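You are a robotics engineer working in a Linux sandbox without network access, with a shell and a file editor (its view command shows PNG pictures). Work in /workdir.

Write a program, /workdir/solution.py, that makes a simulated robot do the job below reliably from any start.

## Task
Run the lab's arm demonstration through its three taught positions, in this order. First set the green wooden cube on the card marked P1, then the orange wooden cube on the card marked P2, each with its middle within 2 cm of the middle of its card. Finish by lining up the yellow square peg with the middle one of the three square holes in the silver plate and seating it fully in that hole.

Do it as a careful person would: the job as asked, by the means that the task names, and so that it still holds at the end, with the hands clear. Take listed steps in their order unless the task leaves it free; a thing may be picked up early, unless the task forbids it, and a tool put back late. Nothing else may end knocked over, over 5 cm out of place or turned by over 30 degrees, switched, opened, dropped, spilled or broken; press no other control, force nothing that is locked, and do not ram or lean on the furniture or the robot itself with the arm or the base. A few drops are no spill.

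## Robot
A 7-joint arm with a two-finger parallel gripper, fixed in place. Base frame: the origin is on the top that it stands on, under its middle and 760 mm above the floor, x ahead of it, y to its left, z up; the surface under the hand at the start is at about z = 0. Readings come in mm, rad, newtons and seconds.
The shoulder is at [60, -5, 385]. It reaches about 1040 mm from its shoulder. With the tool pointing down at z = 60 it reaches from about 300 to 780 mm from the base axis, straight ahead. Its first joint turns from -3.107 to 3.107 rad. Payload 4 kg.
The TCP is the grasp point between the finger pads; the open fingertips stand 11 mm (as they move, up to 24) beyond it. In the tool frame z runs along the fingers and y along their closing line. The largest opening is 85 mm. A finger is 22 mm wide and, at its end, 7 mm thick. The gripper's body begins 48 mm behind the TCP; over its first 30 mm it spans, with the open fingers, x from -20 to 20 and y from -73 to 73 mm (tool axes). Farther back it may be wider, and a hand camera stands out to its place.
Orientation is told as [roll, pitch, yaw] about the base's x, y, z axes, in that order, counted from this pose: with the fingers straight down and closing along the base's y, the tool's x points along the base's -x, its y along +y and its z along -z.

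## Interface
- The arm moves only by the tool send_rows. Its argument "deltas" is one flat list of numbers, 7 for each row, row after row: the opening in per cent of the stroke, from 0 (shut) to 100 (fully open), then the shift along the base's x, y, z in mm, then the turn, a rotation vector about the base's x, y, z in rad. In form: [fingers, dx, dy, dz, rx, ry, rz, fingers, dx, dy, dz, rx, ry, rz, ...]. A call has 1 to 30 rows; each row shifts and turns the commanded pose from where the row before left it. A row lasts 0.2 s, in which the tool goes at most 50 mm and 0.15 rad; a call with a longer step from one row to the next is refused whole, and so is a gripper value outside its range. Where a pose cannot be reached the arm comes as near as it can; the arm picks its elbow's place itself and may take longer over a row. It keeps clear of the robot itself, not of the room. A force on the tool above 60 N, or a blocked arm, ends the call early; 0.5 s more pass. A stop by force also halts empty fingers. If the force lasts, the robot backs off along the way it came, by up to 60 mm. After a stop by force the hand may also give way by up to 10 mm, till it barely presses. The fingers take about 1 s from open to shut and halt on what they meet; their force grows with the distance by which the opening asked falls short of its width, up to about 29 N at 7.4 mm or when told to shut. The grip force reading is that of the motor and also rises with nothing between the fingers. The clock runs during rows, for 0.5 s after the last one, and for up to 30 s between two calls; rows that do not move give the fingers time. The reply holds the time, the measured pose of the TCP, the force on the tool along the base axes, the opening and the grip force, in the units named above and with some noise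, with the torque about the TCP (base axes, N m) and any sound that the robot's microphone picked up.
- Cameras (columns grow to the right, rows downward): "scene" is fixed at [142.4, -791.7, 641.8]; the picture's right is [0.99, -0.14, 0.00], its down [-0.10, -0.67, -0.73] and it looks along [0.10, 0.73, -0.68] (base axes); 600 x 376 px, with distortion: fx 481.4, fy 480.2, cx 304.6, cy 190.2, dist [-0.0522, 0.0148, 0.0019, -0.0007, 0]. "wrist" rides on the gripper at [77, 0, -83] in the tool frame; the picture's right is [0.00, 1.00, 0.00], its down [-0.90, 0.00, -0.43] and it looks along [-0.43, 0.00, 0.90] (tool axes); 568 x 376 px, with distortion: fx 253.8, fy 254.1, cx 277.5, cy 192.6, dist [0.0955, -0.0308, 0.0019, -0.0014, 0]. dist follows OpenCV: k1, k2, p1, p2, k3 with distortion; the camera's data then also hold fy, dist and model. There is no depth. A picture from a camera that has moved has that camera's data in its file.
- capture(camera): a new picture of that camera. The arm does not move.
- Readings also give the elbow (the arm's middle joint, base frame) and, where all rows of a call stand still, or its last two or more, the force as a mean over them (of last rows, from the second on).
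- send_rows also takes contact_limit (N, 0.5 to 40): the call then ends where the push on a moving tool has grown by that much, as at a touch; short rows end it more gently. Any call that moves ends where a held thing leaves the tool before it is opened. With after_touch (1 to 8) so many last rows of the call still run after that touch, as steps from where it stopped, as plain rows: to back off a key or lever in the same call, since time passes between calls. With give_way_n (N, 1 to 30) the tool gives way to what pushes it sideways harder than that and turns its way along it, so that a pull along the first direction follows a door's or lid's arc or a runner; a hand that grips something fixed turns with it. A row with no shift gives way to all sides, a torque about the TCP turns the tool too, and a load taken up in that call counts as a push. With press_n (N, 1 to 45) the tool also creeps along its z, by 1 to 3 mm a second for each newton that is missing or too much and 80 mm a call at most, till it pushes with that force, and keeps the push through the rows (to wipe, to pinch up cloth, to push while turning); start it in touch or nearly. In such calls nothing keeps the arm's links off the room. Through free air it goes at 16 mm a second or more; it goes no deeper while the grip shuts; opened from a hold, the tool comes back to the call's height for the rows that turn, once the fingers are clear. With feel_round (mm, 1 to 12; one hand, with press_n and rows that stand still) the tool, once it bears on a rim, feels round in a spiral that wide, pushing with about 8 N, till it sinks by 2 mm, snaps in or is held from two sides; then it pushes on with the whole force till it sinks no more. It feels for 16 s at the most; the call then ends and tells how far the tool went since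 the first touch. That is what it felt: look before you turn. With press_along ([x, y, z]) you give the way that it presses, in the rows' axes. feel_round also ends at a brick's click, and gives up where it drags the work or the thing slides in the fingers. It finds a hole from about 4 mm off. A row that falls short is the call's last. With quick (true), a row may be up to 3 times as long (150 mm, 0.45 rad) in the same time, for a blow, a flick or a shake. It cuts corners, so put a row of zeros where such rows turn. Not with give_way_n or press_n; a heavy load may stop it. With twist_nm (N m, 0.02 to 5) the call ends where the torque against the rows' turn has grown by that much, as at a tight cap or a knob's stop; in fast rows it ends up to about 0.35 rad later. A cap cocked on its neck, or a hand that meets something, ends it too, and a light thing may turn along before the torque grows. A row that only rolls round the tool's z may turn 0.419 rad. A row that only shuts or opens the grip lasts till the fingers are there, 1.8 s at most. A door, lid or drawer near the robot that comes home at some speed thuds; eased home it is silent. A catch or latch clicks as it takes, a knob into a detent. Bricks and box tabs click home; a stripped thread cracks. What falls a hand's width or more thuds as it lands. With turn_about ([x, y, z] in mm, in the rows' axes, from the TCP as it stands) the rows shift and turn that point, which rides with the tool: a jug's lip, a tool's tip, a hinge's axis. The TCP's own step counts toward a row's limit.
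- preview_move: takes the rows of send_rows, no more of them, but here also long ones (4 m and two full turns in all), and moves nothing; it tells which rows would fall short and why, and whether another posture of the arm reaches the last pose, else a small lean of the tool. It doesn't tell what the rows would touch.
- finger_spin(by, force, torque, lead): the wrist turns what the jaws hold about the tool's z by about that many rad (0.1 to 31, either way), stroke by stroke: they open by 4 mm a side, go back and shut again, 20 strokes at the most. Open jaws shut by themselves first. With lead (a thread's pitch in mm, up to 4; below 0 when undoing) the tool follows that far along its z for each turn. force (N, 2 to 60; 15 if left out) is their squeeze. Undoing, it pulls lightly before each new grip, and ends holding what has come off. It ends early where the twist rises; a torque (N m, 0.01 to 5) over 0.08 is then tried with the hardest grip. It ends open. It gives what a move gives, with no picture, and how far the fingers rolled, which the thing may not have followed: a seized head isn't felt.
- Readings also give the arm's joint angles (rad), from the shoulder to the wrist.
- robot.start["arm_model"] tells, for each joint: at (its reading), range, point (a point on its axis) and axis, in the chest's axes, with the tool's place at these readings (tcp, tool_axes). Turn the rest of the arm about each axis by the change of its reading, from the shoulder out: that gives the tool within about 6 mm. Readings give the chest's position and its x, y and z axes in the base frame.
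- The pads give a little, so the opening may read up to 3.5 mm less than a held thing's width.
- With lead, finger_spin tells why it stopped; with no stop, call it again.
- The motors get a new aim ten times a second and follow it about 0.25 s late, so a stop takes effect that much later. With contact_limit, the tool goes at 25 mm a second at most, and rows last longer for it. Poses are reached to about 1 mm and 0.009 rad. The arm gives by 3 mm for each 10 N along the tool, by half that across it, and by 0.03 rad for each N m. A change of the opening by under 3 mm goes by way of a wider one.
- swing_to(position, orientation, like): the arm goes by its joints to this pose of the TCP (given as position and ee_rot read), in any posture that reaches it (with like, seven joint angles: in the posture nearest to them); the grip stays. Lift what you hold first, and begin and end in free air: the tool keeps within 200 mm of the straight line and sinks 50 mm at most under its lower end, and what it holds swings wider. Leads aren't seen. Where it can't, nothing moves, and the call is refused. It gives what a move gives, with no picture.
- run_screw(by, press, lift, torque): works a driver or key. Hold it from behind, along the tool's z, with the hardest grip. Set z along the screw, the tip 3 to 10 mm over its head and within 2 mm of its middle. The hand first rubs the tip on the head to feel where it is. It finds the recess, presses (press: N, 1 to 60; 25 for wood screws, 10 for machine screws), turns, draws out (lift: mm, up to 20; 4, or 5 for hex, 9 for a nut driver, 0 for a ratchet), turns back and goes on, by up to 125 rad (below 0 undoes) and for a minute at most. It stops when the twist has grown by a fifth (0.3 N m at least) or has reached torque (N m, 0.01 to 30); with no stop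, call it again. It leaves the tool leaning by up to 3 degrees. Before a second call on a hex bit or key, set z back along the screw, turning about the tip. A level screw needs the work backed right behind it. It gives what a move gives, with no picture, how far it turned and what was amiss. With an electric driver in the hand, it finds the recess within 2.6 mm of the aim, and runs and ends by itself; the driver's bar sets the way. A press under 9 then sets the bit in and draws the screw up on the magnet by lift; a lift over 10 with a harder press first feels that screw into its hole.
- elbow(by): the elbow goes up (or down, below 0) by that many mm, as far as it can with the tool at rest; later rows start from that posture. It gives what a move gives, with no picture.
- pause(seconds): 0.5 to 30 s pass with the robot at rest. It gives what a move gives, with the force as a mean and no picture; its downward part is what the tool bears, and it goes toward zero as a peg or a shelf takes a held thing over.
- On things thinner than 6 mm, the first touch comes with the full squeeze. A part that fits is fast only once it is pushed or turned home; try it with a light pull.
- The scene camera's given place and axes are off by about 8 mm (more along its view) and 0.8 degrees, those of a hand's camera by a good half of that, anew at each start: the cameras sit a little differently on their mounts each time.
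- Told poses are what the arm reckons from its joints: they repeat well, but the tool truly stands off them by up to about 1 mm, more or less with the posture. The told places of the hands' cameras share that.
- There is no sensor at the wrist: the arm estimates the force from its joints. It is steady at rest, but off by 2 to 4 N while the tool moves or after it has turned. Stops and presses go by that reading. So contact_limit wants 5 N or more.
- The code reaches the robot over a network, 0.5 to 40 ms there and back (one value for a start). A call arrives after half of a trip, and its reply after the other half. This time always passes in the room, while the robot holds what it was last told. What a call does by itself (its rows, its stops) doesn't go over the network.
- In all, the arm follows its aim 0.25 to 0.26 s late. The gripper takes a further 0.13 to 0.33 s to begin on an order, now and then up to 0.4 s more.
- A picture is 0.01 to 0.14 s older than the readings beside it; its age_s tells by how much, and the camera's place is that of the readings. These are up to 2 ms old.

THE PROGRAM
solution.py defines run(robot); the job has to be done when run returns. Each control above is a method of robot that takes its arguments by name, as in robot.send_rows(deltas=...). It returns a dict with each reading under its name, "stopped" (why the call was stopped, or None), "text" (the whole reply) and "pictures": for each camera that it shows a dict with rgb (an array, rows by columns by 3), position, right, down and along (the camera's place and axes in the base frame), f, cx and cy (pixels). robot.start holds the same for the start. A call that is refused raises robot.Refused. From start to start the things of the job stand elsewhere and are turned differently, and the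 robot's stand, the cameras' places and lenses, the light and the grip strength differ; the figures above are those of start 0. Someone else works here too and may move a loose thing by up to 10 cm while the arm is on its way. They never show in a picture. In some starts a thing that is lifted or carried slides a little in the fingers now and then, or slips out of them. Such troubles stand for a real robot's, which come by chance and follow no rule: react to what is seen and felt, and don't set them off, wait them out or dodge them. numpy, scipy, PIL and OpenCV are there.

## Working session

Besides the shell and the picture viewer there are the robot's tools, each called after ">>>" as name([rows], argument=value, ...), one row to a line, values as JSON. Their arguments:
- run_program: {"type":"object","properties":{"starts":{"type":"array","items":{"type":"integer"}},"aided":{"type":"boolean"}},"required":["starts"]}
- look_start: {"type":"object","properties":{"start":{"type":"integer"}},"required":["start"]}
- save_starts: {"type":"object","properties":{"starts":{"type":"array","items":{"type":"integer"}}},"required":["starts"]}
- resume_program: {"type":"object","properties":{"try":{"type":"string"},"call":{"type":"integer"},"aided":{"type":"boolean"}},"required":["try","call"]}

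Start 0 reads:
t: 0.0
position: [504.1, -203.1, 317.9]
ee_rot: [0.0, 0.0, 0.002]
ft_force: [0.0, 0.0, 0.0]
torque: [0.0, 0.0, 0.0]
grip_width: 85.3
gripper_force: 0.1
joint angles: [-0.023, 0.548, 0.658, 1.508, -0.347, 1.204, -2.405]
elbow: [282.0, -12.1, 741.9]
chest position: [0.0, -0.1, 384.9]
chest axes: [[1.0, 0.0004, 0.0], [-0.0004, 1.0, 0.0], [0.0, 0.0, 1.0]]
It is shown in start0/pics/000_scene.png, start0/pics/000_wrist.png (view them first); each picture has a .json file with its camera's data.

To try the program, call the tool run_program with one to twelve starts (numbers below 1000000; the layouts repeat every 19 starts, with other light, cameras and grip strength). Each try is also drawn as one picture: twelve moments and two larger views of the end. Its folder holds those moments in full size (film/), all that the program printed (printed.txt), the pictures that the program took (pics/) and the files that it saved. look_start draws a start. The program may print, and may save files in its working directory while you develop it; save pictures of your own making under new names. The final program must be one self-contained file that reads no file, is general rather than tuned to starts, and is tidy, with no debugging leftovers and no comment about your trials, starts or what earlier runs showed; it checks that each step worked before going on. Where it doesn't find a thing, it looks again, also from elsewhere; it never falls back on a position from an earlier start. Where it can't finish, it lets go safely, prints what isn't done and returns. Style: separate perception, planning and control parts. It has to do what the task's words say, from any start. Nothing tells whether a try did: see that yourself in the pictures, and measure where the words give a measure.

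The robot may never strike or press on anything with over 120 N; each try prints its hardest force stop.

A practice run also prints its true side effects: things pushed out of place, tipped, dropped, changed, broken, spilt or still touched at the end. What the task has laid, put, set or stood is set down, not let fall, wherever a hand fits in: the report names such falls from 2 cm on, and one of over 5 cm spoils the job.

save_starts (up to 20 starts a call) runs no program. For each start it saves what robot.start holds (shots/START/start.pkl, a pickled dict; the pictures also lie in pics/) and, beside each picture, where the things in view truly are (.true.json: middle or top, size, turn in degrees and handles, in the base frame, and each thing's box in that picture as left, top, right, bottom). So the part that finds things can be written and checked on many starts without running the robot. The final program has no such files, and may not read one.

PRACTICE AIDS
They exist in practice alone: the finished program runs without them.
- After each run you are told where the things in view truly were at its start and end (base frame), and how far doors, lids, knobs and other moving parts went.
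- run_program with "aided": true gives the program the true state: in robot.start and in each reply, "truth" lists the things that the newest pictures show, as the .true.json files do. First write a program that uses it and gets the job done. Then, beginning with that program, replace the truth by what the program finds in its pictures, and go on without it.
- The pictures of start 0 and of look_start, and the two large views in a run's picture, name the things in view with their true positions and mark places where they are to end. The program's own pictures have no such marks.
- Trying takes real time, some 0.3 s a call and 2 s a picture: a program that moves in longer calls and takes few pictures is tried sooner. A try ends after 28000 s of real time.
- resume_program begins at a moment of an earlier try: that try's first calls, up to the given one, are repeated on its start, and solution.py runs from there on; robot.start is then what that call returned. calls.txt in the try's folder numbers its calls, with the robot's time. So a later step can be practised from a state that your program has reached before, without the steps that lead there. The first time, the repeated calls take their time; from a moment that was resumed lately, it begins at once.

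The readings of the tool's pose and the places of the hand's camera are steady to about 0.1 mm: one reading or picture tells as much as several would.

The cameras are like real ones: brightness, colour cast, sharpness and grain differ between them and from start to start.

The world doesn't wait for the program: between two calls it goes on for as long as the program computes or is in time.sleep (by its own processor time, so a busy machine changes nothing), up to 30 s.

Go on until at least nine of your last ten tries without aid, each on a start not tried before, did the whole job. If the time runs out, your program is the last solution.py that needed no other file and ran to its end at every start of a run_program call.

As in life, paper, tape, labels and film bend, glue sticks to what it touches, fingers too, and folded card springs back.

```bash
cd /workdir; ls -laR . | head -50; cat start0/pics/*.json; nproc; python3 -c "import cv2, scipy, numpy, sys; print(cv2.__version__, scipy.__version__, numpy.__version__, sys.version)"
```

```text
.:
total 16
drwxr-xr-x  4 agent agent 4096 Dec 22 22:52 .
drwxr-xr-x 22 root  root  4096 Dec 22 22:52 ..
drwxr-xr-x  2 agent agent 4096 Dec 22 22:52 pics
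drwxr-xr-x  3 agent agent 4096 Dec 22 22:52 start0

./pics:
total 8
drwxr-xr-x 2 agent agent 4096 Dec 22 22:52 .
drwxr-xr-x 4 agent agent 4096 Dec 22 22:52 ..

./start0:
total 12
drwxr-xr-x 3 agent agent 4096 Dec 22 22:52 .
drwxr-xr-x 4 agent agent 4096 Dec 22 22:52 ..
drwxr-xr-x 2 agent agent 4096 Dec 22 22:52 pics

./start0/pics:
total 660
drwxr-xr-x 2 agent agent   4096 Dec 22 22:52 .
drwxr-xr-x 3 agent agent   4096 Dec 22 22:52 ..
-rw-r--r-- 1 agent agent    273 Jan  1  1970 000_scene.json
-rw-r--r-- 1 agent agent 355293 Jan  1  1970 000_scene.png
-rw-r--r-- 1 agent agent    269 Jan  1  1970 000_wrist.json
-rw-r--r-- 1 agent agent 299983 Jan  1  1970 000_wrist.png
{"position": [142.4, -791.7, 641.8], "right": [0.9901, -0.1407, 0.0], "down": [-0.0954, -0.6713, -0.735], "along": [0.1034, 0.7277, -0.678], "f": 481.4, "cx": 304.6, "cy": 190.2, "fy": 480.2, "dist": [-0.0522, 0.0148, 0.0019, -0.0007, 0], "model": "radial", "age_s": 0.091}{"position": [428.1, -203.0, 401.5], "right": [-0.0013, 1.0, 0.0005], "down": [0.9034, 0.001, 0.429], "along": [0.429, 0.0009, -0.9034], "f": 253.8, "cx": 277.5, "cy": 192.6, "fy": 254.1, "dist": [0.0955, -0.0308, 0.0019, -0.0014, 0], "model": "radial", "age_s": 0.026}2
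4.12.0 1.16.1 2.3.5 3.13.15 (main, Aug  5 2026, 12:25:43) [GCC 15.3.0]
```

View /workdir/start0/pics/000_scene.png

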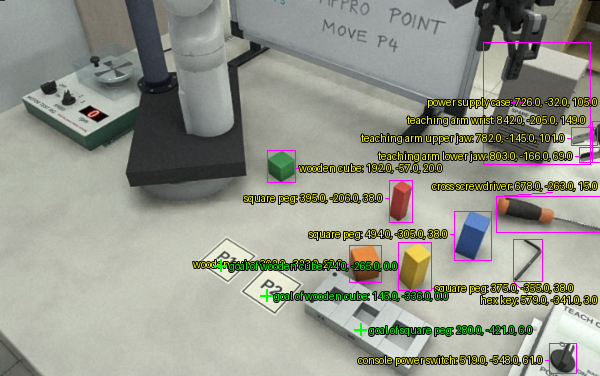

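View /workdir/start0/pics/000_wrist.png

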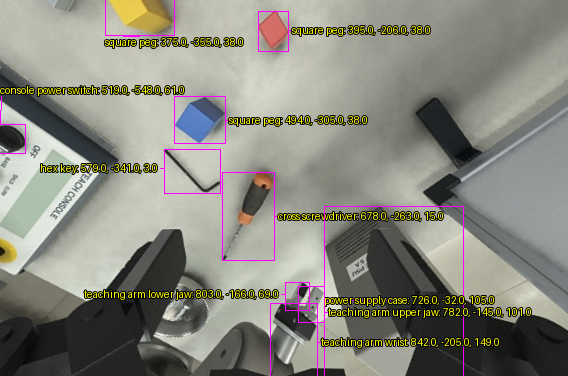

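>>> save_starts(starts=[0,1,2,3,4,5,6,7,8,9,10,11,12,13,14,15,16,17,18])

```text
shots/0: start.pkl, pics/000_scene.true.json, pics/000_wrist.true.json
shots/1: start.pkl, pics/000_scene.true.json, pics/000_wrist.true.json
shots/2: start.pkl, pics/000_scene.true.json, pics/000_wrist.true.json
shots/3: start.pkl, pics/000_scene.true.json, pics/000_wrist.true.json
shots/4: start.pkl, pics/000_scene.true.json, pics/000_wrist.true.json
shots/5: start.pkl, pics/000_scene.true.json, pics/000_wrist.true.json
shots/6: start.pkl, pics/000_scene.true.json, pics/000_wrist.true.json
shots/7: start.pkl, pics/000_scene.true.json, pics/000_wrist.true.json
shots/8: start.pkl, pics/000_scene.true.json, pics/000_wrist.true.json
shots/9: start.pkl, pics/000_scene.true.json, pics/000_wrist.true.json
shots/10: start.pkl, pics/000_scene.true.json, pics/000_wrist.true.json
shots/11: start.pkl, pics/000_scene.true.json, pics/000_wrist.true.json
shots/12: start.pkl, pics/000_scene.true.json, pics/000_wrist.true.json
shots/13: start.pkl, pics/000_scene.true.json, pics/000_wrist.true.json
shots/14: start.pkl, pics/000_scene.true.json, pics/000_wrist.true.json
shots/15: start.pkl, pics/000_scene.true.json, pics/000_wrist.true.json
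shots/16: start.pkl, pics/000_scene.true.json, pics/000_wrist.true.json
shots/17: start.pkl, pics/000_scene.true.json, pics/000_wrist.true.json
shots/18: start.pkl, pics/000_scene.true.json, pics/000_wrist.true.json
```

```bash
cd /workdir; ls -R shots/0; cat shots/0/pics/000_scene.true.json; echo; cat shots/0/pics/000_wrist.true.json; python3 -c "
import pickle
d=pickle.load(open('shots/0/start.pkl','rb'))
for k,v in d.items():
    if k=='pictures':
        for c,p in v.items():
            print(c,{a:(b if a!='rgb' else b.shape) for a,b in p.items()})
    else: print(k,repr(v))
"
```

```text
shots/0:
pics
start.pkl

shots/0/pics:
000_scene.json
000_scene.png
000_scene.true.json
000_wrist.json
000_wrist.png
000_wrist.true.json
{"time_s": 0.0, "things": [{"name": "wooden cube", "centre": [192.0, -57.0, 20.0], "size": [40.0, 40.0, 40.0], "yaw": -145.0, "tilt": 0, "foot_top_z": [0.0, 40.0], "box": [267, 150, 295, 182]}, {"name": "first taught point", "top": [74.0, -265.0, 0.0], "size": [74.0, 74.0], "yaw": -45.0}, {"name": "wooden cube", "centre": [302.0, -323.0, 20.0], "size": [40.0, 40.0, 40.0], "yaw": -85.0, "tilt": 0, "foot_top_z": [0.0, 40.0], "box": [349, 245, 381, 282]}, {"name": "second taught point", "top": [145.0, -336.0, 0.0], "size": [74.0, 74.0], "yaw": -45.0}, {"name": "square peg", "centre": [375.0, -355.0, 38.0], "size": [30.0, 30.0, 75.0], "yaw": 116.0, "tilt": 0, "foot_top_z": [0.0, 75.0], "box": [398, 242, 431, 290]}, {"name": "medium square hole", "top": [280.0, -421.0, 6.0], "size": [30.0, 30.0], "yaw": -45.0}, {"name": "square peg", "centre": [494.0, -305.0, 38.0], "size": [36.0, 36.0, 75.0], "yaw": -40.0, "tilt": 0, "foot_top_z": [0.0, 75.0], "box": [454, 211, 491, 260]}, {"name": "square peg", "centre": [395.0, -206.0, 38.0], "size": [24.0, 24.0,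 75.0], "yaw": -54.0, "tilt": 0, "foot_top_z": [0.0, 75.0], "box": [389, 180, 412, 222]}, {"name": "cross screwdriver", "centre": [678.0, -263.0, 15.0], "size": [204.0, 34.0, 31.0], "yaw": -25.0, "tilt": 0, "foot_top_z": [0.0, 31.0], "handles": [[626.0, -239.0, 15.0]], "box": [496, 196, 609, 232]}, {"name": "power supply case", "centre": [726.0, -32.0, 105.0], "size": [129.0, 95.0, 209.0], "yaw": -45.0, "tilt": 0, "foot_top_z": [0.0, 209.0], "box": [483, 42, 590, 164]}, {"name": "hex key", "centre": [579.0, -341.0, 3.0], "size": [95.0, 36.0, 5.0], "yaw": 35.0, "tilt": 0, "foot_top_z": [0.0, 5.0], "handles": [[579.0, -358.0, 3.0]], "box": [513, 239, 542, 281]}, {"name": "teaching arm upper jaw", "centre": [782.0, -145.0, 101.0], "moves": "slides", "axis": [0.47, -0.47, -0.74], "now": 0.0, "shut_open": [0.0, 11.0], "box": [571, 127, 597, 145]}, {"name": "teaching arm wrist", "centre": [842.0, -205.0, 149.0], "moves": "turns", "axis": [0.71, 0.71, 0.0], "pivot": [856.0, -219.0, 167.0], "now": -0.0, "shut_open": [-5.0, 80.0], "box": [592, 121, 611, 162]}, {"name": "teaching arm lower jaw", "centre": [803.0, -166.0, 69.0], "moves": "slides", "axis": [-0.47, 0.47, 0.74], "now": -0.0, "shut_open": [0.0, 11.0], "box": [579, 147, 606, 162]}, {"name": "console power switch", "centre": [519.0, -548.0, 61.0], "handles": [[519.0, -548.0, 67.0]], "moves": "turns", "axis": [0.0, 0.0, -1.0], "pivot": [519.0, -548.0, 50.0], "now": 0.0, "shut_open": [0.0, 90.0], "box": [549, 343, 576, 373]}]}
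{"time_s": 0.0, "things": [{"name": "wooden cube", "centre": [192.0, -57.0, 20.0], "size": [40.0, 40.0, 40.0], "yaw": -145.0, "tilt": 0, "foot_top_z": [0.0, 40.0]}, {"name": "first taught point", "top": [74.0, -265.0, 0.0], "size": [74.0, 74.0], "yaw": -45.0}, {"name": "wooden cube", "centre": [302.0, -323.0, 20.0], "size": [40.0, 40.0, 40.0], "yaw": -85.0, "tilt": 0, "foot_top_z": [0.0, 40.0]}, {"name": "second taught point", "top": [145.0, -336.0, 0.0], "size": [74.0, 74.0], "yaw": -45.0}, {"name": "square peg", "centre": [375.0, -355.0, 38.0], "size": [30.0, 30.0, 75.0], "yaw": 116.0, "tilt": 0, "foot_top_z": [0.0, 75.0], "box": [105, -5, 174, 35]}, {"name": "medium square hole", "top": [280.0, -421.0, 6.0], "size": [30.0, 30.0], "yaw": -45.0}, {"name": "square peg", "centre": [494.0, -305.0, 38.0], "size": [36.0, 36.0, 75.0], "yaw": -40.0, "tilt": 0, "foot_top_z": [0.0, 75.0], "box": [174, 96, 225, 143]}, {"name": "square peg", "centre": [395.0, -206.0, 38.0], "size": [24.0, 24.0, 75.0], "yaw": -54.0, "tilt": 0, "foot_top_z": [0.0, 75.0], "box": [258, 11, 288, 51]}, {"name": "cross screwdriver", "centre": [678.0, -263.0, 15.0], "size": [204.0, 34.0, 31.0], "yaw": -25.0, "tilt": 0, "foot_top_z": [0.0, 31.0], "handles": [[626.0, -239.0, 15.0]], "box": [222, 172, 274, 260]}, {"name": "power supply case", "centre": [726.0, -32.0, 105.0], "size": [129.0, 95.0, 209.0], "yaw": -45.0, "tilt": 0, "foot_top_z": [0.0, 209.0], "box": [324, 206, 463, 392]}, {"name": "hex key", "centre": [579.0, -341.0, 3.0], "size": [95.0, 36.0, 5.0], "yaw": 35.0, "tilt": 0, "foot_top_z": [0.0, 5.0], "handles": [[579.0, -358.0, 3.0]], "box": [164, 149, 220, 193]}, {"name": "teaching arm upper jaw", "centre": [782.0, -145.0, 101.0], "moves": "slides", "axis": [0.47, -0.47, -0.74], "now": 0.0, "shut_open":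 [0.0, 11.0], "box": [298, 286, 324, 322]}, {"name": "teaching arm wrist", "centre": [842.0, -205.0, 149.0], "moves": "turns", "axis": [0.71, 0.71, 0.0], "pivot": [856.0, -219.0, 167.0], "now": -0.0, "shut_open": [-5.0, 80.0], "box": [270, 303, 317, 378]}, {"name": "teaching arm lower jaw", "centre": [803.0, -166.0, 69.0], "moves": "slides", "axis": [-0.47, 0.47, 0.74], "now": -0.0, "shut_open": [0.0, 11.0], "box": [285, 282, 309, 310]}, {"name": "console power switch", "centre": [519.0, -548.0, 61.0], "handles": [[519.0, -548.0, 67.0]], "moves": "turns", "axis": [0.0, 0.0, -1.0], "pivot": [519.0, -548.0, 50.0], "now": 0.0, "shut_open": [0.0, 90.0], "box": [-22, 124, 25, 153]}]}stopped None
text 't: 0.0\nposition: [504.1, -203.1, 317.9]\nee_rot: [0.0, 0.0, 0.002]\nft_force: [0.0, 0.0, 0.0]\ntorque: [0.0, 0.0, 0.0]\ngrip_width: 85.3\ngripper_force: 0.1\njoint angles: [-0.023, 0.548, 0.658, 1.508, -0.347, 1.204, -2.405]\nelbow: [282.0, -12.1, 741.9]\nchest position: [0.0, -0.1, 384.9]\nchest axes: [[1.0, 0.0004, 0.0], [-0.0004, 1.0, 0.0], [0.0, 0.0, 1.0]]'
t 0.0
position [504.1, -203.1, 317.9]
ee_rot [0.0, 0.0, 0.002]
ft_force [0.0, 0.0, 0.0]
torque [0.0, 0.0, 0.0]
grip_width 85.3
gripper_force 0.1
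joint angles [-0.023, 0.548, 0.658, 1.508, -0.347, 1.204, -2.405]
elbow [282.0, -12.1, 741.9]
chest position [0.0, -0.1, 384.9]
chest axes [[1.0, 0.0004, 0.0], [-0.0004, 1.0, 0.0], [0.0, 0.0, 1.0]]
scene {'position': array([ 142.4, -791.7,  641.8]), 'right': array([ 0.9901, -0.1407,  0.    ]), 'down': array([-0.0954, -0.6713, -0.735 ]), 'along': array([ 0.1034,  0.7277, -0.678 ]), 'f': 481.4, 'cx': 304.6, 'cy': 190.2, 'fy': 480.2, 'dist': array([-0.0522,  0.0148,  0.0019, -0.0007,  0.    ]), 'model': 'radial', 'age_s': 0.091, 'rgb': (376, 600, 3)}
wrist {'position': array([ 428.1, -203. ,  401.5]), 'right': array([-1.3e-03,  1.0e+00,  5.0e-04]), 'down': array([0.9034, 0.001 , 0.429 ]), 'along': array([ 4.290e-01,  9.000e-04, -9.034e-01]), 'f': 253.8, 'cx': 277.5, 'cy': 192.6, 'fy': 254.1, 'dist': array([ 0.0955, -0.0308,  0.0019, -0.0014,  0.    ]), 'model': 'radial', 'age_s': 0.026, 'rgb': (376, 568, 3)}
arm_model {'at': [-0.02269, 0.54803, 0.65781, 1.50814, -0.34819, 1.20428, -2.40559], 'range': [[-3.05433, 3.05433], [-2.19911, 2.19911], [-3.05433, 3.05433], [0.03491, 2.53073], [-3.05433, 3.05433], [-2.04204, 2.04204], [-3.05433, 3.05433]], 'point': [[60.0, 0.0, -128.3], [59.9, -5.4, 0.0], [169.3, -14.2, 179.6], [282.3, -11.7, 357.1], [430.2, -137.3, 280.5], [503.7, -203.4, 242.6], [503.8, -203.4, 75.1]], 'axis': [[0.0, 0.0, 1.0], [0.0226, 0.9997, 0.0], [-0.5209, 0.0118, -0.8535], [0.5397, 0.7793, -0.3186], [-0.6928, 0.6261, 0.358], [0.6705, 0.7419, 0.0], [-0.0003, 0.0003, 1.0]], 'slides': [False, False, False, False, False, False, False], 'tcp': [503.9, -203.4, -66.9], 'tool_axes': [[-1.0, -0.0012, -0.0003], [-0.0012, 1.0, -0.0003], [0.0003, -0.0003, -1.0]]}
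```

```bash
cd /workdir; mkdir -p dev; cat > dev/ov.py <<'E'
import pickle, json, numpy as np, cv2
ims=[];ws=[]
for s in range(19):
    d=pickle.load(open(f'shots/{s}/start.pkl','rb'))
    t=json.load(open(f'shots/{s}/pics/000_scene.true.json'))
    print(s,d['position'],d['ee_rot'],d['joint angles'],d['chest position'],'cam',d['pictures']['scene']['position'],d['pictures']['scene']['along'],d['pictures']['scene']['f'],d['pictures']['scene']['rgb'].shape,d['pictures']['wrist']['f'],d['pictures']['wrist']['rgb'].shape)
    for th in t['things']:
        if any(k in th['name'] for k in ['cube','point','peg','hole']):
            print('    ',th['name'],th.get('centre',th.get('top')),th['size'],th['yaw'])
    im=cv2.resize(d['pictures']['scene']['rgb'][:,:,::-1].copy(),(600,376)); cv2.putText(im,str(s),(5,25),0,1,(0,0,255),2); ims.append(im)
    im=cv2.resize(d['pictures']['wrist']['rgb'][:,:,::-1].copy(),(600,376)); cv2.putText(im,str(s),(5,25),0,1,(0,0,255),2); ws.append(im)
ims.append(ims[0]*0); ws.append(ims[0]*0)
for k in range(0,20,6):
    sub=ims[k:k+6]
    while len(sub)<6: sub.append(ims[0]*0)
    cv2.imwrite(f'dev/sc{k//6}.png',np.vstack([np.hstack(sub[i:i+2]) for i in (0,2,4)]))
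    sub=ws[k:k+6]
    while len(sub)<6: sub.append(ims[0]*0)
    cv2.imwrite(f'dev/wr{k//6}.png',np.vstack([np.hstack(sub[i:i+2]) for i in (0,2,4)]))
E
python3 dev/ov.py
```

```text
0 [504.1, -203.1, 317.9] [0.0, 0.0, 0.002] [-0.023, 0.548, 0.658, 1.508, -0.347, 1.204, -2.405] [0.0, -0.1, 384.9] cam [ 142.4 -791.7  641.8] [ 0.1034  0.7277 -0.678 ] 481.4 (376, 600, 3) 253.8 (376, 568, 3)
     wooden cube [192.0, -57.0, 20.0] [40.0, 40.0, 40.0] -145.0
     first taught point [74.0, -265.0, 0.0] [74.0, 74.0] -45.0
     wooden cube [302.0, -323.0, 20.0] [40.0, 40.0, 40.0] -85.0
     second taught point [145.0, -336.0, 0.0] [74.0, 74.0] -45.0
     square peg [375.0, -355.0, 38.0] [30.0, 30.0, 75.0] 116.0
     medium square hole [280.0, -421.0, 6.0] [30.0, 30.0] -45.0
     square peg [494.0, -305.0, 38.0] [36.0, 36.0, 75.0] -40.0
     square peg [395.0, -206.0, 38.0] [24.0, 24.0, 75.0] -54.0
1 [19.1, -444.6, 321.9] [-0.002, 0.0, 0.002] [-1.623, 0.401, 0.061, 1.632, -0.026, 1.107, -1.45] [0.0, 0.2, 384.8] cam [508.2 117.9 717.4] [-0.4675 -0.5144 -0.7189] 441.4 (376, 600, 3) 253.8 (376, 568, 3)
     wooden cube [161.0, -70.0, 20.0] [40.0, 40.0, 40.0] -171.0
     first taught point [74.0, -265.0, 0.0] [74.0, 74.0] -45.0
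     wooden cube [349.0, -221.0, 20.0] [40.0, 40.0, 40.0] 168.0
     second taught point [145.0, -336.0, 0.0] [74.0, 74.0] -45.0
     square peg [236.0, -298.0, 38.0] [30.0, 30.0, 75.0] -84.0
     medium square hole [280.0, -421.0, 6.0] [30.0, 30.0] -45.0
     square peg [262.0, -241.0, 38.0] [24.0, 24.0, 75.0] -54.0
2 [496.9, -116.7, 327.2] [0.0, 0.0, 0.0] [0.323, 0.513, 0.901, 1.623, -0.422, 1.213, -2.475] [-0.1, -0.2, 384.8] cam [-235.3 -922.1  839.8] [ 0.3686  0.6889 -0.6241] 481.4 (376, 600, 3) 253.8 (376, 568, 3)
     wooden cube [168.0, -266.0, 20.0] [40.0, 40.0, 40.0] -60.0
     first taught point [74.0, -265.0, 0.0] [74.0, 74.0] -45.0
     wooden cube [297.0, -280.0, 20.0] [40.0, 40.0, 40.0] 12.0
     second taught point [145.0, -336.0, 0.0] [74.0, 74.0] -45.0
     square peg [392.0, -310.0, 38.0] [30.0, 30.0, 75.0] -169.0
     medium square hole [280.0, -421.0, 6.0] [30.0, 30.0] -45.0
     square peg [434.0, -167.0, 38.0] [24.0, 24.0, 75.0] -54.0
     square peg [533.0, -266.0, 38.0] [36.0, 36.0, 75.0] -40.0
3 [79.5, -458.1, 337.1] [0.0, 0.002, -0.002] [-1.48, 0.412, 0.075, 1.562, -0.031, 1.168, -1.583] [-0.1, 0.1, 384.7] cam [690.5  78.6 675. ] [-0.636  -0.4271 -0.6427] 461.4 (376, 600, 3) 253.8 (376, 568, 3)
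     wooden cube [103.0, -153.0, 20.0] [40.0, 40.0, 40.0] 95.0
     first taught point [110.0, -230.0, 0.0] [74.0, 74.0] -45.0
     wooden cube [295.0, -216.0, 20.0] [40.0, 40.0, 40.0] 12.0
     second taught point [180.0, -300.0, 0.0] [74.0, 74.0] -45.0
     square peg [446.0, -295.0, 38.0] [30.0, 30.0, 75.0] -172.0
     medium square hole [316.0, -386.0, 6.0] [30.0, 30.0] -45.0
4 [519.0, -244.8, 286.3] [0.0, 0.0, 0.0] [-0.192, 0.628, 0.51, 1.436, -0.318, 1.159, -2.393] [0.0, -0.2, 384.8] cam [-399.4  -83.5  684. ] [ 0.7464 -0.1818 -0.6402] 477.6 (376, 600, 3) 253.8 (376, 568, 3)
     wooden cube [241.0, -74.0, 20.0] [40.0, 40.0, 40.0] -6.0
     first taught point [74.0, -265.0, 0.0] [74.0, 74.0] -45.0
     wooden cube [292.0, -189.0, 20.0] [40.0, 40.0, 40.0] -129.0
     second taught point [145.0, -336.0, 0.0] [74.0, 74.0] -45.0
     square peg [233.0, -315.0, 38.0] [30.0, 30.0, 75.0] -127.0
     medium square hole [280.0, -421.0, 6.0] [30.0, 30.0] -45.0
     square peg [363.0, -342.0, 38.0] [36.0, 36.0, 75.0] -40.0
     square peg [264.0, -243.0, 38.0] [24.0, 24.0, 75.0] -54.0
5 [512.3, -180.8, 315.4] [0.0, -0.001, 0.002] [0.037, 0.552, 0.674, 1.517, -0.36, 1.201, -2.443] [0.0, 0.2, 384.8] cam [-5.000e-01 -7.540e+02  6.367e+02] [ 0.2434  0.7145 -0.656 ] 478.0 (376, 600, 3) 253.8 (376, 568, 3)
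     wooden cube [146.0, -230.0, 20.0] [40.0, 40.0, 40.0] 45.0
     first taught point [74.0, -265.0, 0.0] [74.0, 74.0] -45.0
     wooden cube [329.0, -194.0, 20.0] [40.0, 40.0, 40.0] 42.0
     second taught point [145.0, -336.0, 0.0] [74.0, 74.0] -45.0
     square peg [351.0, -319.0, 38.0] [30.0, 30.0, 75.0] -59.0
     medium square hole [280.0, -421.0, 6.0] [30.0, 30.0] -45.0
     square peg [429.0, -172.0, 38.0] [24.0, 24.0, 75.0] -54.0
     square peg [528.0, -271.0, 38.0] [36.0, 36.0, 75.0] -40.0
6 [143.6, -436.8, 312.6] [0.0, 0.0, -0.002] [-1.328, 0.408, 0.08, 1.656, -0.037, 1.079, -1.723] [-0.0, 0.1, 384.9] cam [-339.2 -181.4  770.2] [ 0.681  -0.0939 -0.7262] 434.6 (376, 600, 3) 253.8 (376, 568, 3)
     wooden cube [213.0, -84.0, 20.0] [40.0, 40.0, 40.0] 4.0
     first taught point [74.0, -265.0, 0.0] [74.0, 74.0] -45.0
     wooden cube [422.0, -274.0, 20.0] [40.0, 40.0, 40.0] 63.0
     second taught point [145.0, -336.0, 0.0] [74.0, 74.0] -45.0
     square peg [383.0, -363.0, 38.0] [30.0, 30.0, 75.0] 15.0
     medium square hole [280.0, -421.0, 6.0] [30.0, 30.0] -45.0
     square peg [332.0, -311.0, 38.0] [24.0, 24.0, 75.0] -54.0
     square peg [431.0, -410.0, 38.0] [36.0, 36.0, 75.0] -40.0
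7 [271.4, -470.2, 300.7] [0.0, -0.004, -0.004] [-1.065, 0.572, 0.145, 1.421, -0.089, 1.154, -1.923] [0.1, -0.1, 384.7] cam [ 905.5  181.  1003.6] [-0.5724 -0.3175 -0.756 ] 481.4 (376, 600, 3) 253.8 (376, 568, 3)
     wooden cube [169.0, 71.0, 20.0] [40.0, 40.0, 40.0] -42.0
     first taught point [145.0, -194.0, 0.0] [74.0, 74.0] -45.0
     wooden cube [390.0, -131.0, 20.0] [40.0, 40.0, 40.0] -62.0
     second taught point [216.0, -265.0, 0.0] [74.0, 74.0] -45.0
     square peg [279.0, -256.0, 38.0] [30.0, 30.0, 75.0] -46.0
     medium square hole [351.0, -351.0, 6.0] [30.0, 30.0] -45.0
     square peg [410.0, -247.0, 38.0] [36.0, 36.0, 75.0] -40.0
     square peg [311.0, -148.0, 38.0] [24.0, 24.0, 75.0] -54.0
8 [5.2, -459.4, 347.2] [0.0, 0.0, 0.0] [-1.658, 0.414, 0.052, 1.527, -0.023, 1.203, -1.428] [0.2, -0.0, 384.9] cam [ 185.5 -607.3  819.7] [-0.1207  0.5711 -0.8119] 412.5 (376, 600, 3) 253.8 (376, 568, 3)
     wooden cube [-150.0, 86.0, 20.0] [40.0, 40.0, 40.0] 79.0
     first taught point [4.0, -194.0, 0.0] [74.0, 74.0] -45.0
     wooden cube [114.0, -200.0, 20.0] [40.0, 40.0, 40.0] 85.0
     second taught point [74.0, -265.0, 0.0] [74.0, 74.0] -45.0
     square peg [274.0, -108.0, 38.0] [30.0, 30.0, 75.0] -174.0
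     medium square hole [209.0, -351.0, 6.0] [30.0, 30.0] -45.0
9 [169.7, -388.9, 314.1] [0.002, 0.0, 0.0] [-1.264, 0.323, 0.047, 1.782, -0.017, 1.038, -1.824] [-0.1, -0.0, 384.9] cam [ 769.4 -195.6  629.3] [-0.7363 -0.0963 -0.6698] 459.6 (376, 600, 3) 253.8 (376, 568, 3)
     wooden cube [296.0, -284.0, 20.0] [40.0, 40.0, 40.0] -127.0
     first taught point [74.0, -265.0, 0.0] [74.0, 74.0] -45.0
     wooden cube [404.0, -336.0, 20.0] [40.0, 40.0, 40.0] 125.0
     second taught point [145.0, -336.0, 0.0] [74.0, 74.0] -45.0
     square peg [317.0, -336.0, 38.0] [30.0, 30.0, 75.0] -54.0
     medium square hole [280.0, -421.0, 6.0] [30.0, 30.0] -45.0
     square peg [389.0, -212.0, 38.0] [24.0, 24.0, 75.0] -54.0
     square peg [488.0, -311.0, 38.0] [36.0, 36.0, 75.0] -40.0
10 [373.4, -400.7, 332.6] [-0.002, 0.0, 0.0] [-0.686, 0.539, 0.37, 1.396, -0.197, 1.241, -2.07] [0.1, 0.1, 384.6] cam [-114.5 -539.3  785.2] [ 0.3547  0.3944 -0.8477] 481.4 (376, 600, 3) 253.8 (376, 568, 3)
     wooden cube [186.0, -244.0, 20.0] [40.0, 40.0, 40.0] -133.0
     first taught point [74.0, -265.0, 0.0] [74.0, 74.0] -45.0
     wooden cube [290.0, -322.0, 20.0] [40.0, 40.0, 40.0] -113.0
     second taught point [145.0, -336.0, 0.0] [74.0, 74.0] -45.0
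     square peg [436.0, -269.0, 38.0] [30.0, 30.0, 75.0] 83.0
     medium square hole [280.0, -421.0, 6.0] [30.0, 30.0] -45.0
     square peg [528.0, -271.0, 38.0] [36.0, 36.0, 75.0] -40.0
     square peg [429.0, -172.0, 38.0] [24.0, 24.0, 75.0] -54.0
11 [190.5, -500.7, 251.1] [0.0, 0.0, 0.002] [-1.276, 0.632, 0.07, 1.487, -0.047, 1.025, -1.784] [-0.1, -0.0, 384.9] cam [ 562.4 -610.4  705.1] [-0.4873  0.4774 -0.7312] 428.2 (376, 600, 3) 253.8 (376, 568, 3)
     wooden cube [138.0, -224.0, 20.0] [40.0, 40.0, 40.0] 69.0
     first taught point [74.0, -265.0, 0.0] [74.0, 74.0] -45.0
     wooden cube [363.0, -310.0, 20.0] [40.0, 40.0, 40.0] -36.0
     second taught point [145.0, -336.0, 0.0] [74.0, 74.0] -45.0
     square peg [427.0, -263.0, 38.0] [30.0, 30.0, 75.0] -26.0
     medium square hole [280.0, -421.0, 6.0] [30.0, 30.0] -45.0
     square peg [398.0, -203.0, 38.0] [24.0, 24.0, 75.0] -54.0
     square peg [497.0, -302.0, 38.0] [36.0, 36.0, 75.0] -40.0
12 [240.0, -360.4, 260.6] [0.0, 0.0, 0.0] [-1.063, 0.396, 0.065, 1.876, -0.033, 0.871, -1.997] [0.0, 0.2, 384.8] cam [  -7.2 -767.9  679. ] [ 0.2477  0.7003 -0.6695] 481.4 (376, 600, 3) 253.8 (376, 568, 3)
     wooden cube [123.0, -153.0, 20.0] [40.0, 40.0, 40.0] 3.0
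     first taught point [74.0, -265.0, 0.0] [74.0, 74.0] -45.0
     wooden cube [399.0, -235.0, 20.0] [40.0, 40.0, 40.0] -149.0
     second taught point [145.0, -336.0, 0.0] [74.0, 74.0] -45.0
     square peg [447.0, -279.0, 38.0] [30.0, 30.0, 75.0] 3.0
     medium square hole [280.0, -421.0, 6.0] [30.0, 30.0] -45.0
     square peg [423.0, -178.0, 38.0] [24.0, 24.0, 75.0] -54.0
     square peg [522.0, -277.0, 38.0] [36.0, 36.0, 75.0] -40.0
13 [305.5, -449.6, 308.2] [0.0, 0.0, 0.0] [-1.035, 0.559, 0.065, 1.417, -0.037, 1.166, -2.039] [-0.1, 0.2, 384.7] cam [-242.8 -418.8  772.7] [ 0.573   0.2811 -0.7699] 438.8 (376, 600, 3) 253.8 (376, 568, 3)
     wooden cube [50.0, -176.0, 20.0] [40.0, 40.0, 40.0] -135.0
     first taught point [74.0, -265.0, 0.0] [74.0, 74.0] -45.0
     wooden cube [221.0, -250.0, 20.0] [40.0, 40.0, 40.0] -136.0
     second taught point [145.0, -336.0, 0.0] [74.0, 74.0] -45.0
     square peg [395.0, -272.0, 38.0] [30.0, 30.0, 75.0] -97.0
     medium square hole [280.0, -421.0, 6.0] [30.0, 30.0] -45.0
     square peg [477.0, -322.0, 38.0] [36.0, 36.0, 75.0] -40.0
     square peg [378.0, -223.0, 38.0] [24.0, 24.0, 75.0] -54.0
14 [502.9, -206.3, 301.3] [0.0, 0.0, 0.002] [-0.112, 0.543, 0.518, 1.534, -0.286, 1.14, -2.454] [-0.1, -0.0, 384.8] cam [-284.9  -40.3  791. ] [ 0.572  -0.2418 -0.7838] 399.7 (376, 600, 3) 253.8 (376, 568, 3)
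     wooden cube [-49.0, -215.0, 20.0] [40.0, 40.0, 40.0] 58.0
     first taught point [74.0, -265.0, 0.0] [74.0, 74.0] -45.0
     wooden cube [171.0, -279.0, 20.0] [40.0, 40.0, 40.0] 8.0
     second taught point [145.0, -336.0, 0.0] [74.0, 74.0] -45.0
     square peg [311.0, -337.0, 38.0] [30.0, 30.0, 75.0] -30.0
     medium square hole [280.0, -421.0, 6.0] [30.0, 30.0] -45.0
     square peg [377.0, -356.0, 38.0] [36.0, 36.0, 75.0] -40.0
     square peg [278.0, -257.0, 38.0] [24.0, 24.0, 75.0] -54.0
15 [298.2, -430.0, 263.3] [0.0, 0.0, 0.0] [-1.038, 0.564, 0.045, 1.567, -0.03, 1.011, -2.047] [0.1, -0.0, 384.8] cam [-175.8 -620.   719.6] [ 0.4294  0.529  -0.732 ] 481.4 (376, 600, 3) 253.8 (376, 568, 3)
     wooden cube [182.0, -197.0, 20.0] [40.0, 40.0, 40.0] -66.0
     first taught point [74.0, -265.0, 0.0] [74.0, 74.0] -45.0
     wooden cube [271.0, -138.0, 20.0] [40.0, 40.0, 40.0] 132.0
     second taught point [145.0, -336.0, 0.0] [74.0, 74.0] -45.0
     square peg [318.0, -316.0, 38.0] [30.0, 30.0, 75.0] 90.0
     medium square hole [280.0, -421.0, 6.0] [30.0, 30.0] -45.0
     square peg [488.0, -311.0, 38.0] [36.0, 36.0, 75.0] -40.0
     square peg [389.0, -212.0, 38.0] [24.0, 24.0, 75.0] -54.0
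16 [40.6, -458.3, 343.5] [0.0, 0.0, 0.003] [-1.571, 0.408, 0.068, 1.548, -0.028, 1.187, -1.496] [0.1, 0.1, 384.9] cam [701.8 -88.2 720.9] [-0.6598 -0.2114 -0.7211] 411.2 (376, 600, 3) 253.8 (376, 568, 3)
     wooden cube [186.0, -33.0, 20.0] [40.0, 40.0, 40.0] 23.0
     first taught point [74.0, -265.0, 0.0] [74.0, 74.0] -45.0
     wooden cube [244.0, -228.0, 20.0] [40.0, 40.0, 40.0] 78.0
     second taught point [145.0, -336.0, 0.0] [74.0, 74.0] -45.0
     square peg [432.0, -299.0, 38.0] [30.0, 30.0, 75.0] -147.0
     medium square hole [280.0, -421.0, 6.0] [30.0, 30.0] -45.0
17 [302.5, -346.5, 344.7] [0.0, 0.0, 0.002] [-0.918, 0.328, 0.061, 1.665, -0.021, 1.148, -2.155] [-0.1, 0.0, 384.7] cam [ 632.  -285.6  770.3] [-0.5802  0.0368 -0.8137] 435.1 (376, 600, 3) 253.8 (376, 568, 3)
     wooden cube [-1.0, -173.0, 20.0] [40.0, 40.0, 40.0] -73.0
     first taught point [74.0, -265.0, 0.0] [74.0, 74.0] -45.0
     wooden cube [356.0, -370.0, 20.0] [40.0, 40.0, 40.0] -118.0
     second taught point [145.0, -336.0, 0.0] [74.0, 74.0] -45.0
     square peg [386.0, -298.0, 38.0] [30.0, 30.0, 75.0] 72.0
     medium square hole [280.0, -421.0, 6.0] [30.0, 30.0] -45.0
     square peg [356.0, -245.0, 38.0] [24.0, 24.0, 75.0] -54.0
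     square peg [455.0, -344.0, 38.0] [36.0, 36.0, 75.0] -40.0
18 [504.1, -258.9, 318.6] [0.0, 0.0, 0.0] [-0.244, 0.578, 0.482, 1.403, -0.272, 1.227, -2.391] [-0.0, 0.1, 384.8] cam [-272.4 -409.8  785.7] [ 0.59    0.2766 -0.7585] 441.0 (376, 600, 3) 253.8 (376, 568, 3)
     wooden cube [117.0, -177.0, 20.0] [40.0, 40.0, 40.0] -21.0
     first taught point [74.0, -265.0, 0.0] [74.0, 74.0] -45.0
     wooden cube [294.0, -175.0, 20.0] [40.0, 40.0, 40.0] 29.0
     second taught point [145.0, -336.0, 0.0] [74.0, 74.0] -45.0
     square peg [344.0, -284.0, 38.0] [30.0, 30.0, 75.0] 52.0
     medium square hole [280.0, -421.0, 6.0] [30.0, 30.0] -45.0
     square peg [389.0, -368.0, 38.0] [36.0, 36.0, 75.0] -40.0
     square peg [290.0, -269.0, 38.0] [24.0, 24.0, 75.0] -54.0
```

View /workdir/dev/sc0.png

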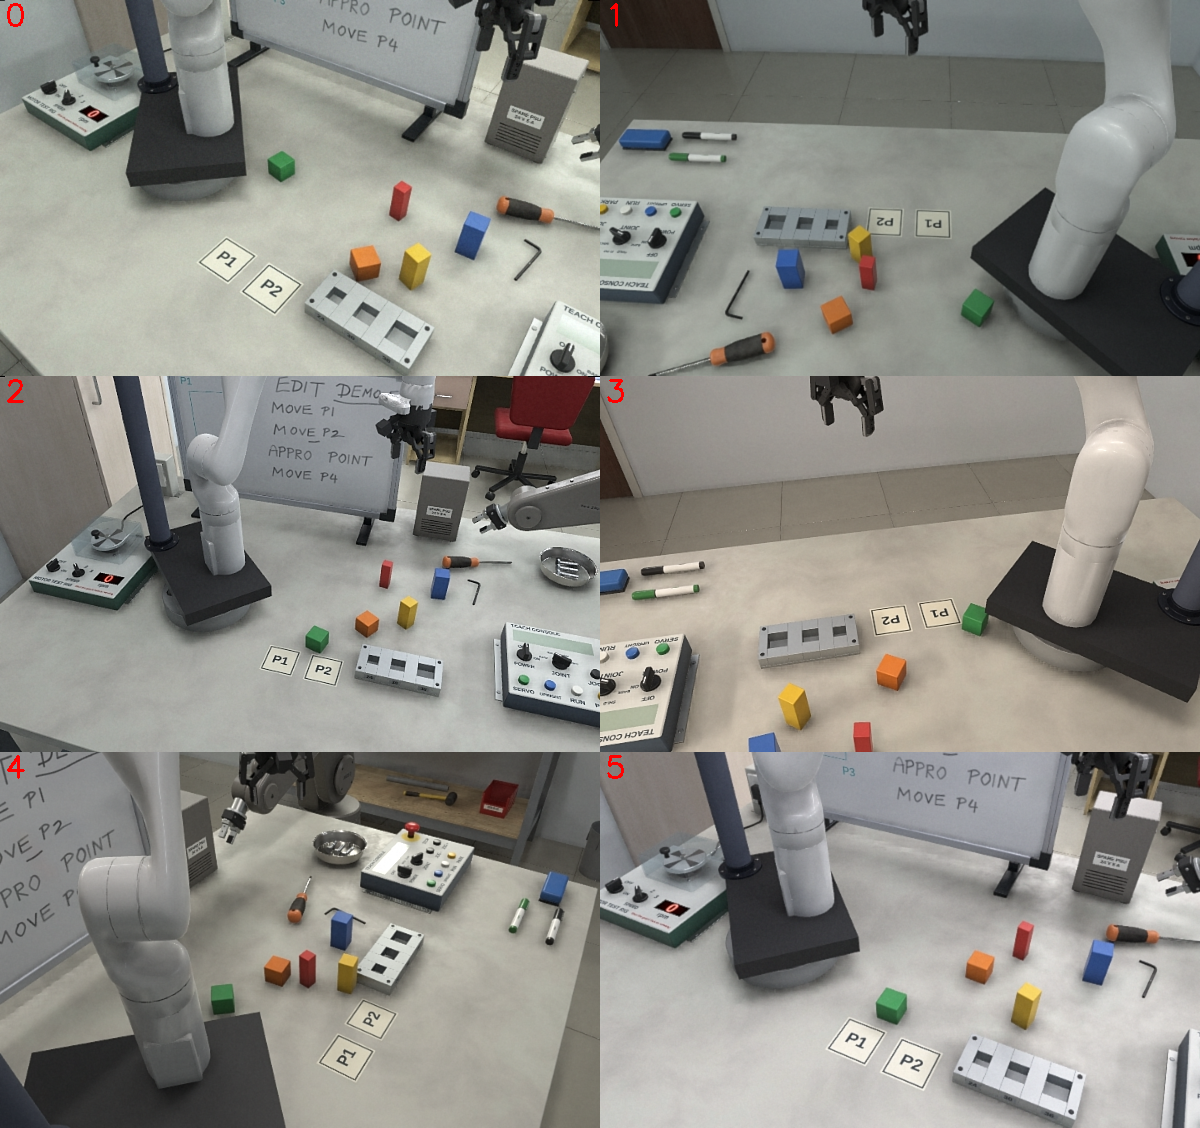

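View /workdir/dev/sc1.png

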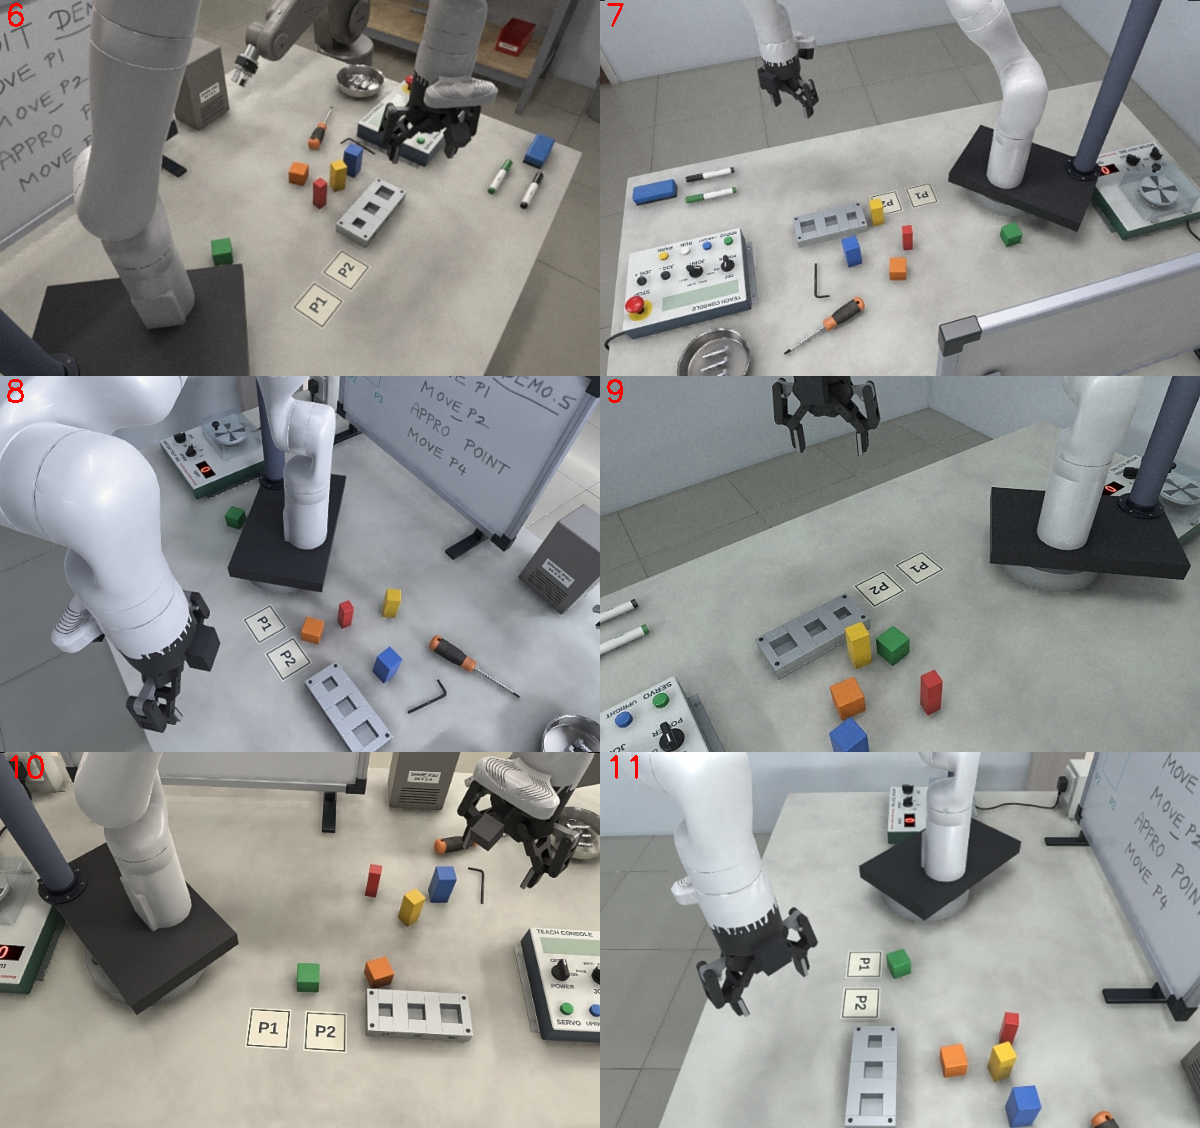

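View /workdir/dev/sc2.png

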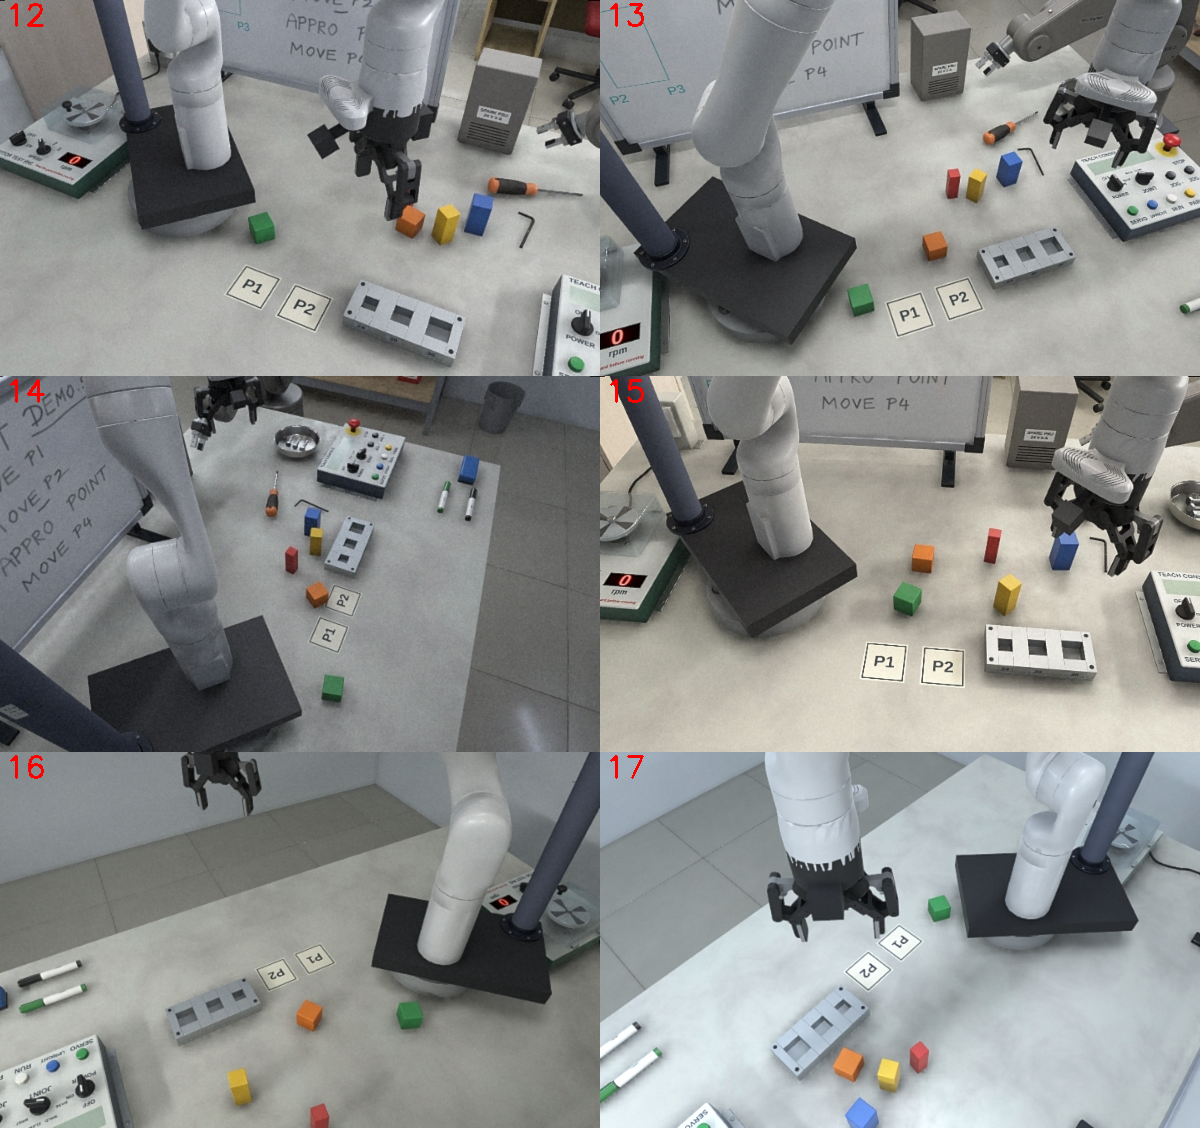

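>>> look_start(start=8)

```text
t: 0.0
position: [5.2, -459.4, 347.2]
ee_rot: [0.0, 0.0, 0.0]
ft_force: [0.0, 0.0, 0.0]
torque: [0.0, 0.0, 0.0]
grip_width: 85.3
gripper_force: 0.1
joint angles: [-1.658, 0.414, 0.052, 1.527, -0.023, 1.203, -1.428]
elbow: [40.0, -168.1, 769.7]
chest position: [0.2, -0.0, 384.9]
chest axes: [[1.0, 0.0004, 0.0], [-0.0004, 1.0, 0.0], [0.0, 0.0, 1.0]]
pictures: runs/002_start8/pics/000_scene.png, runs/002_start8/pics/000_wrist.png
```

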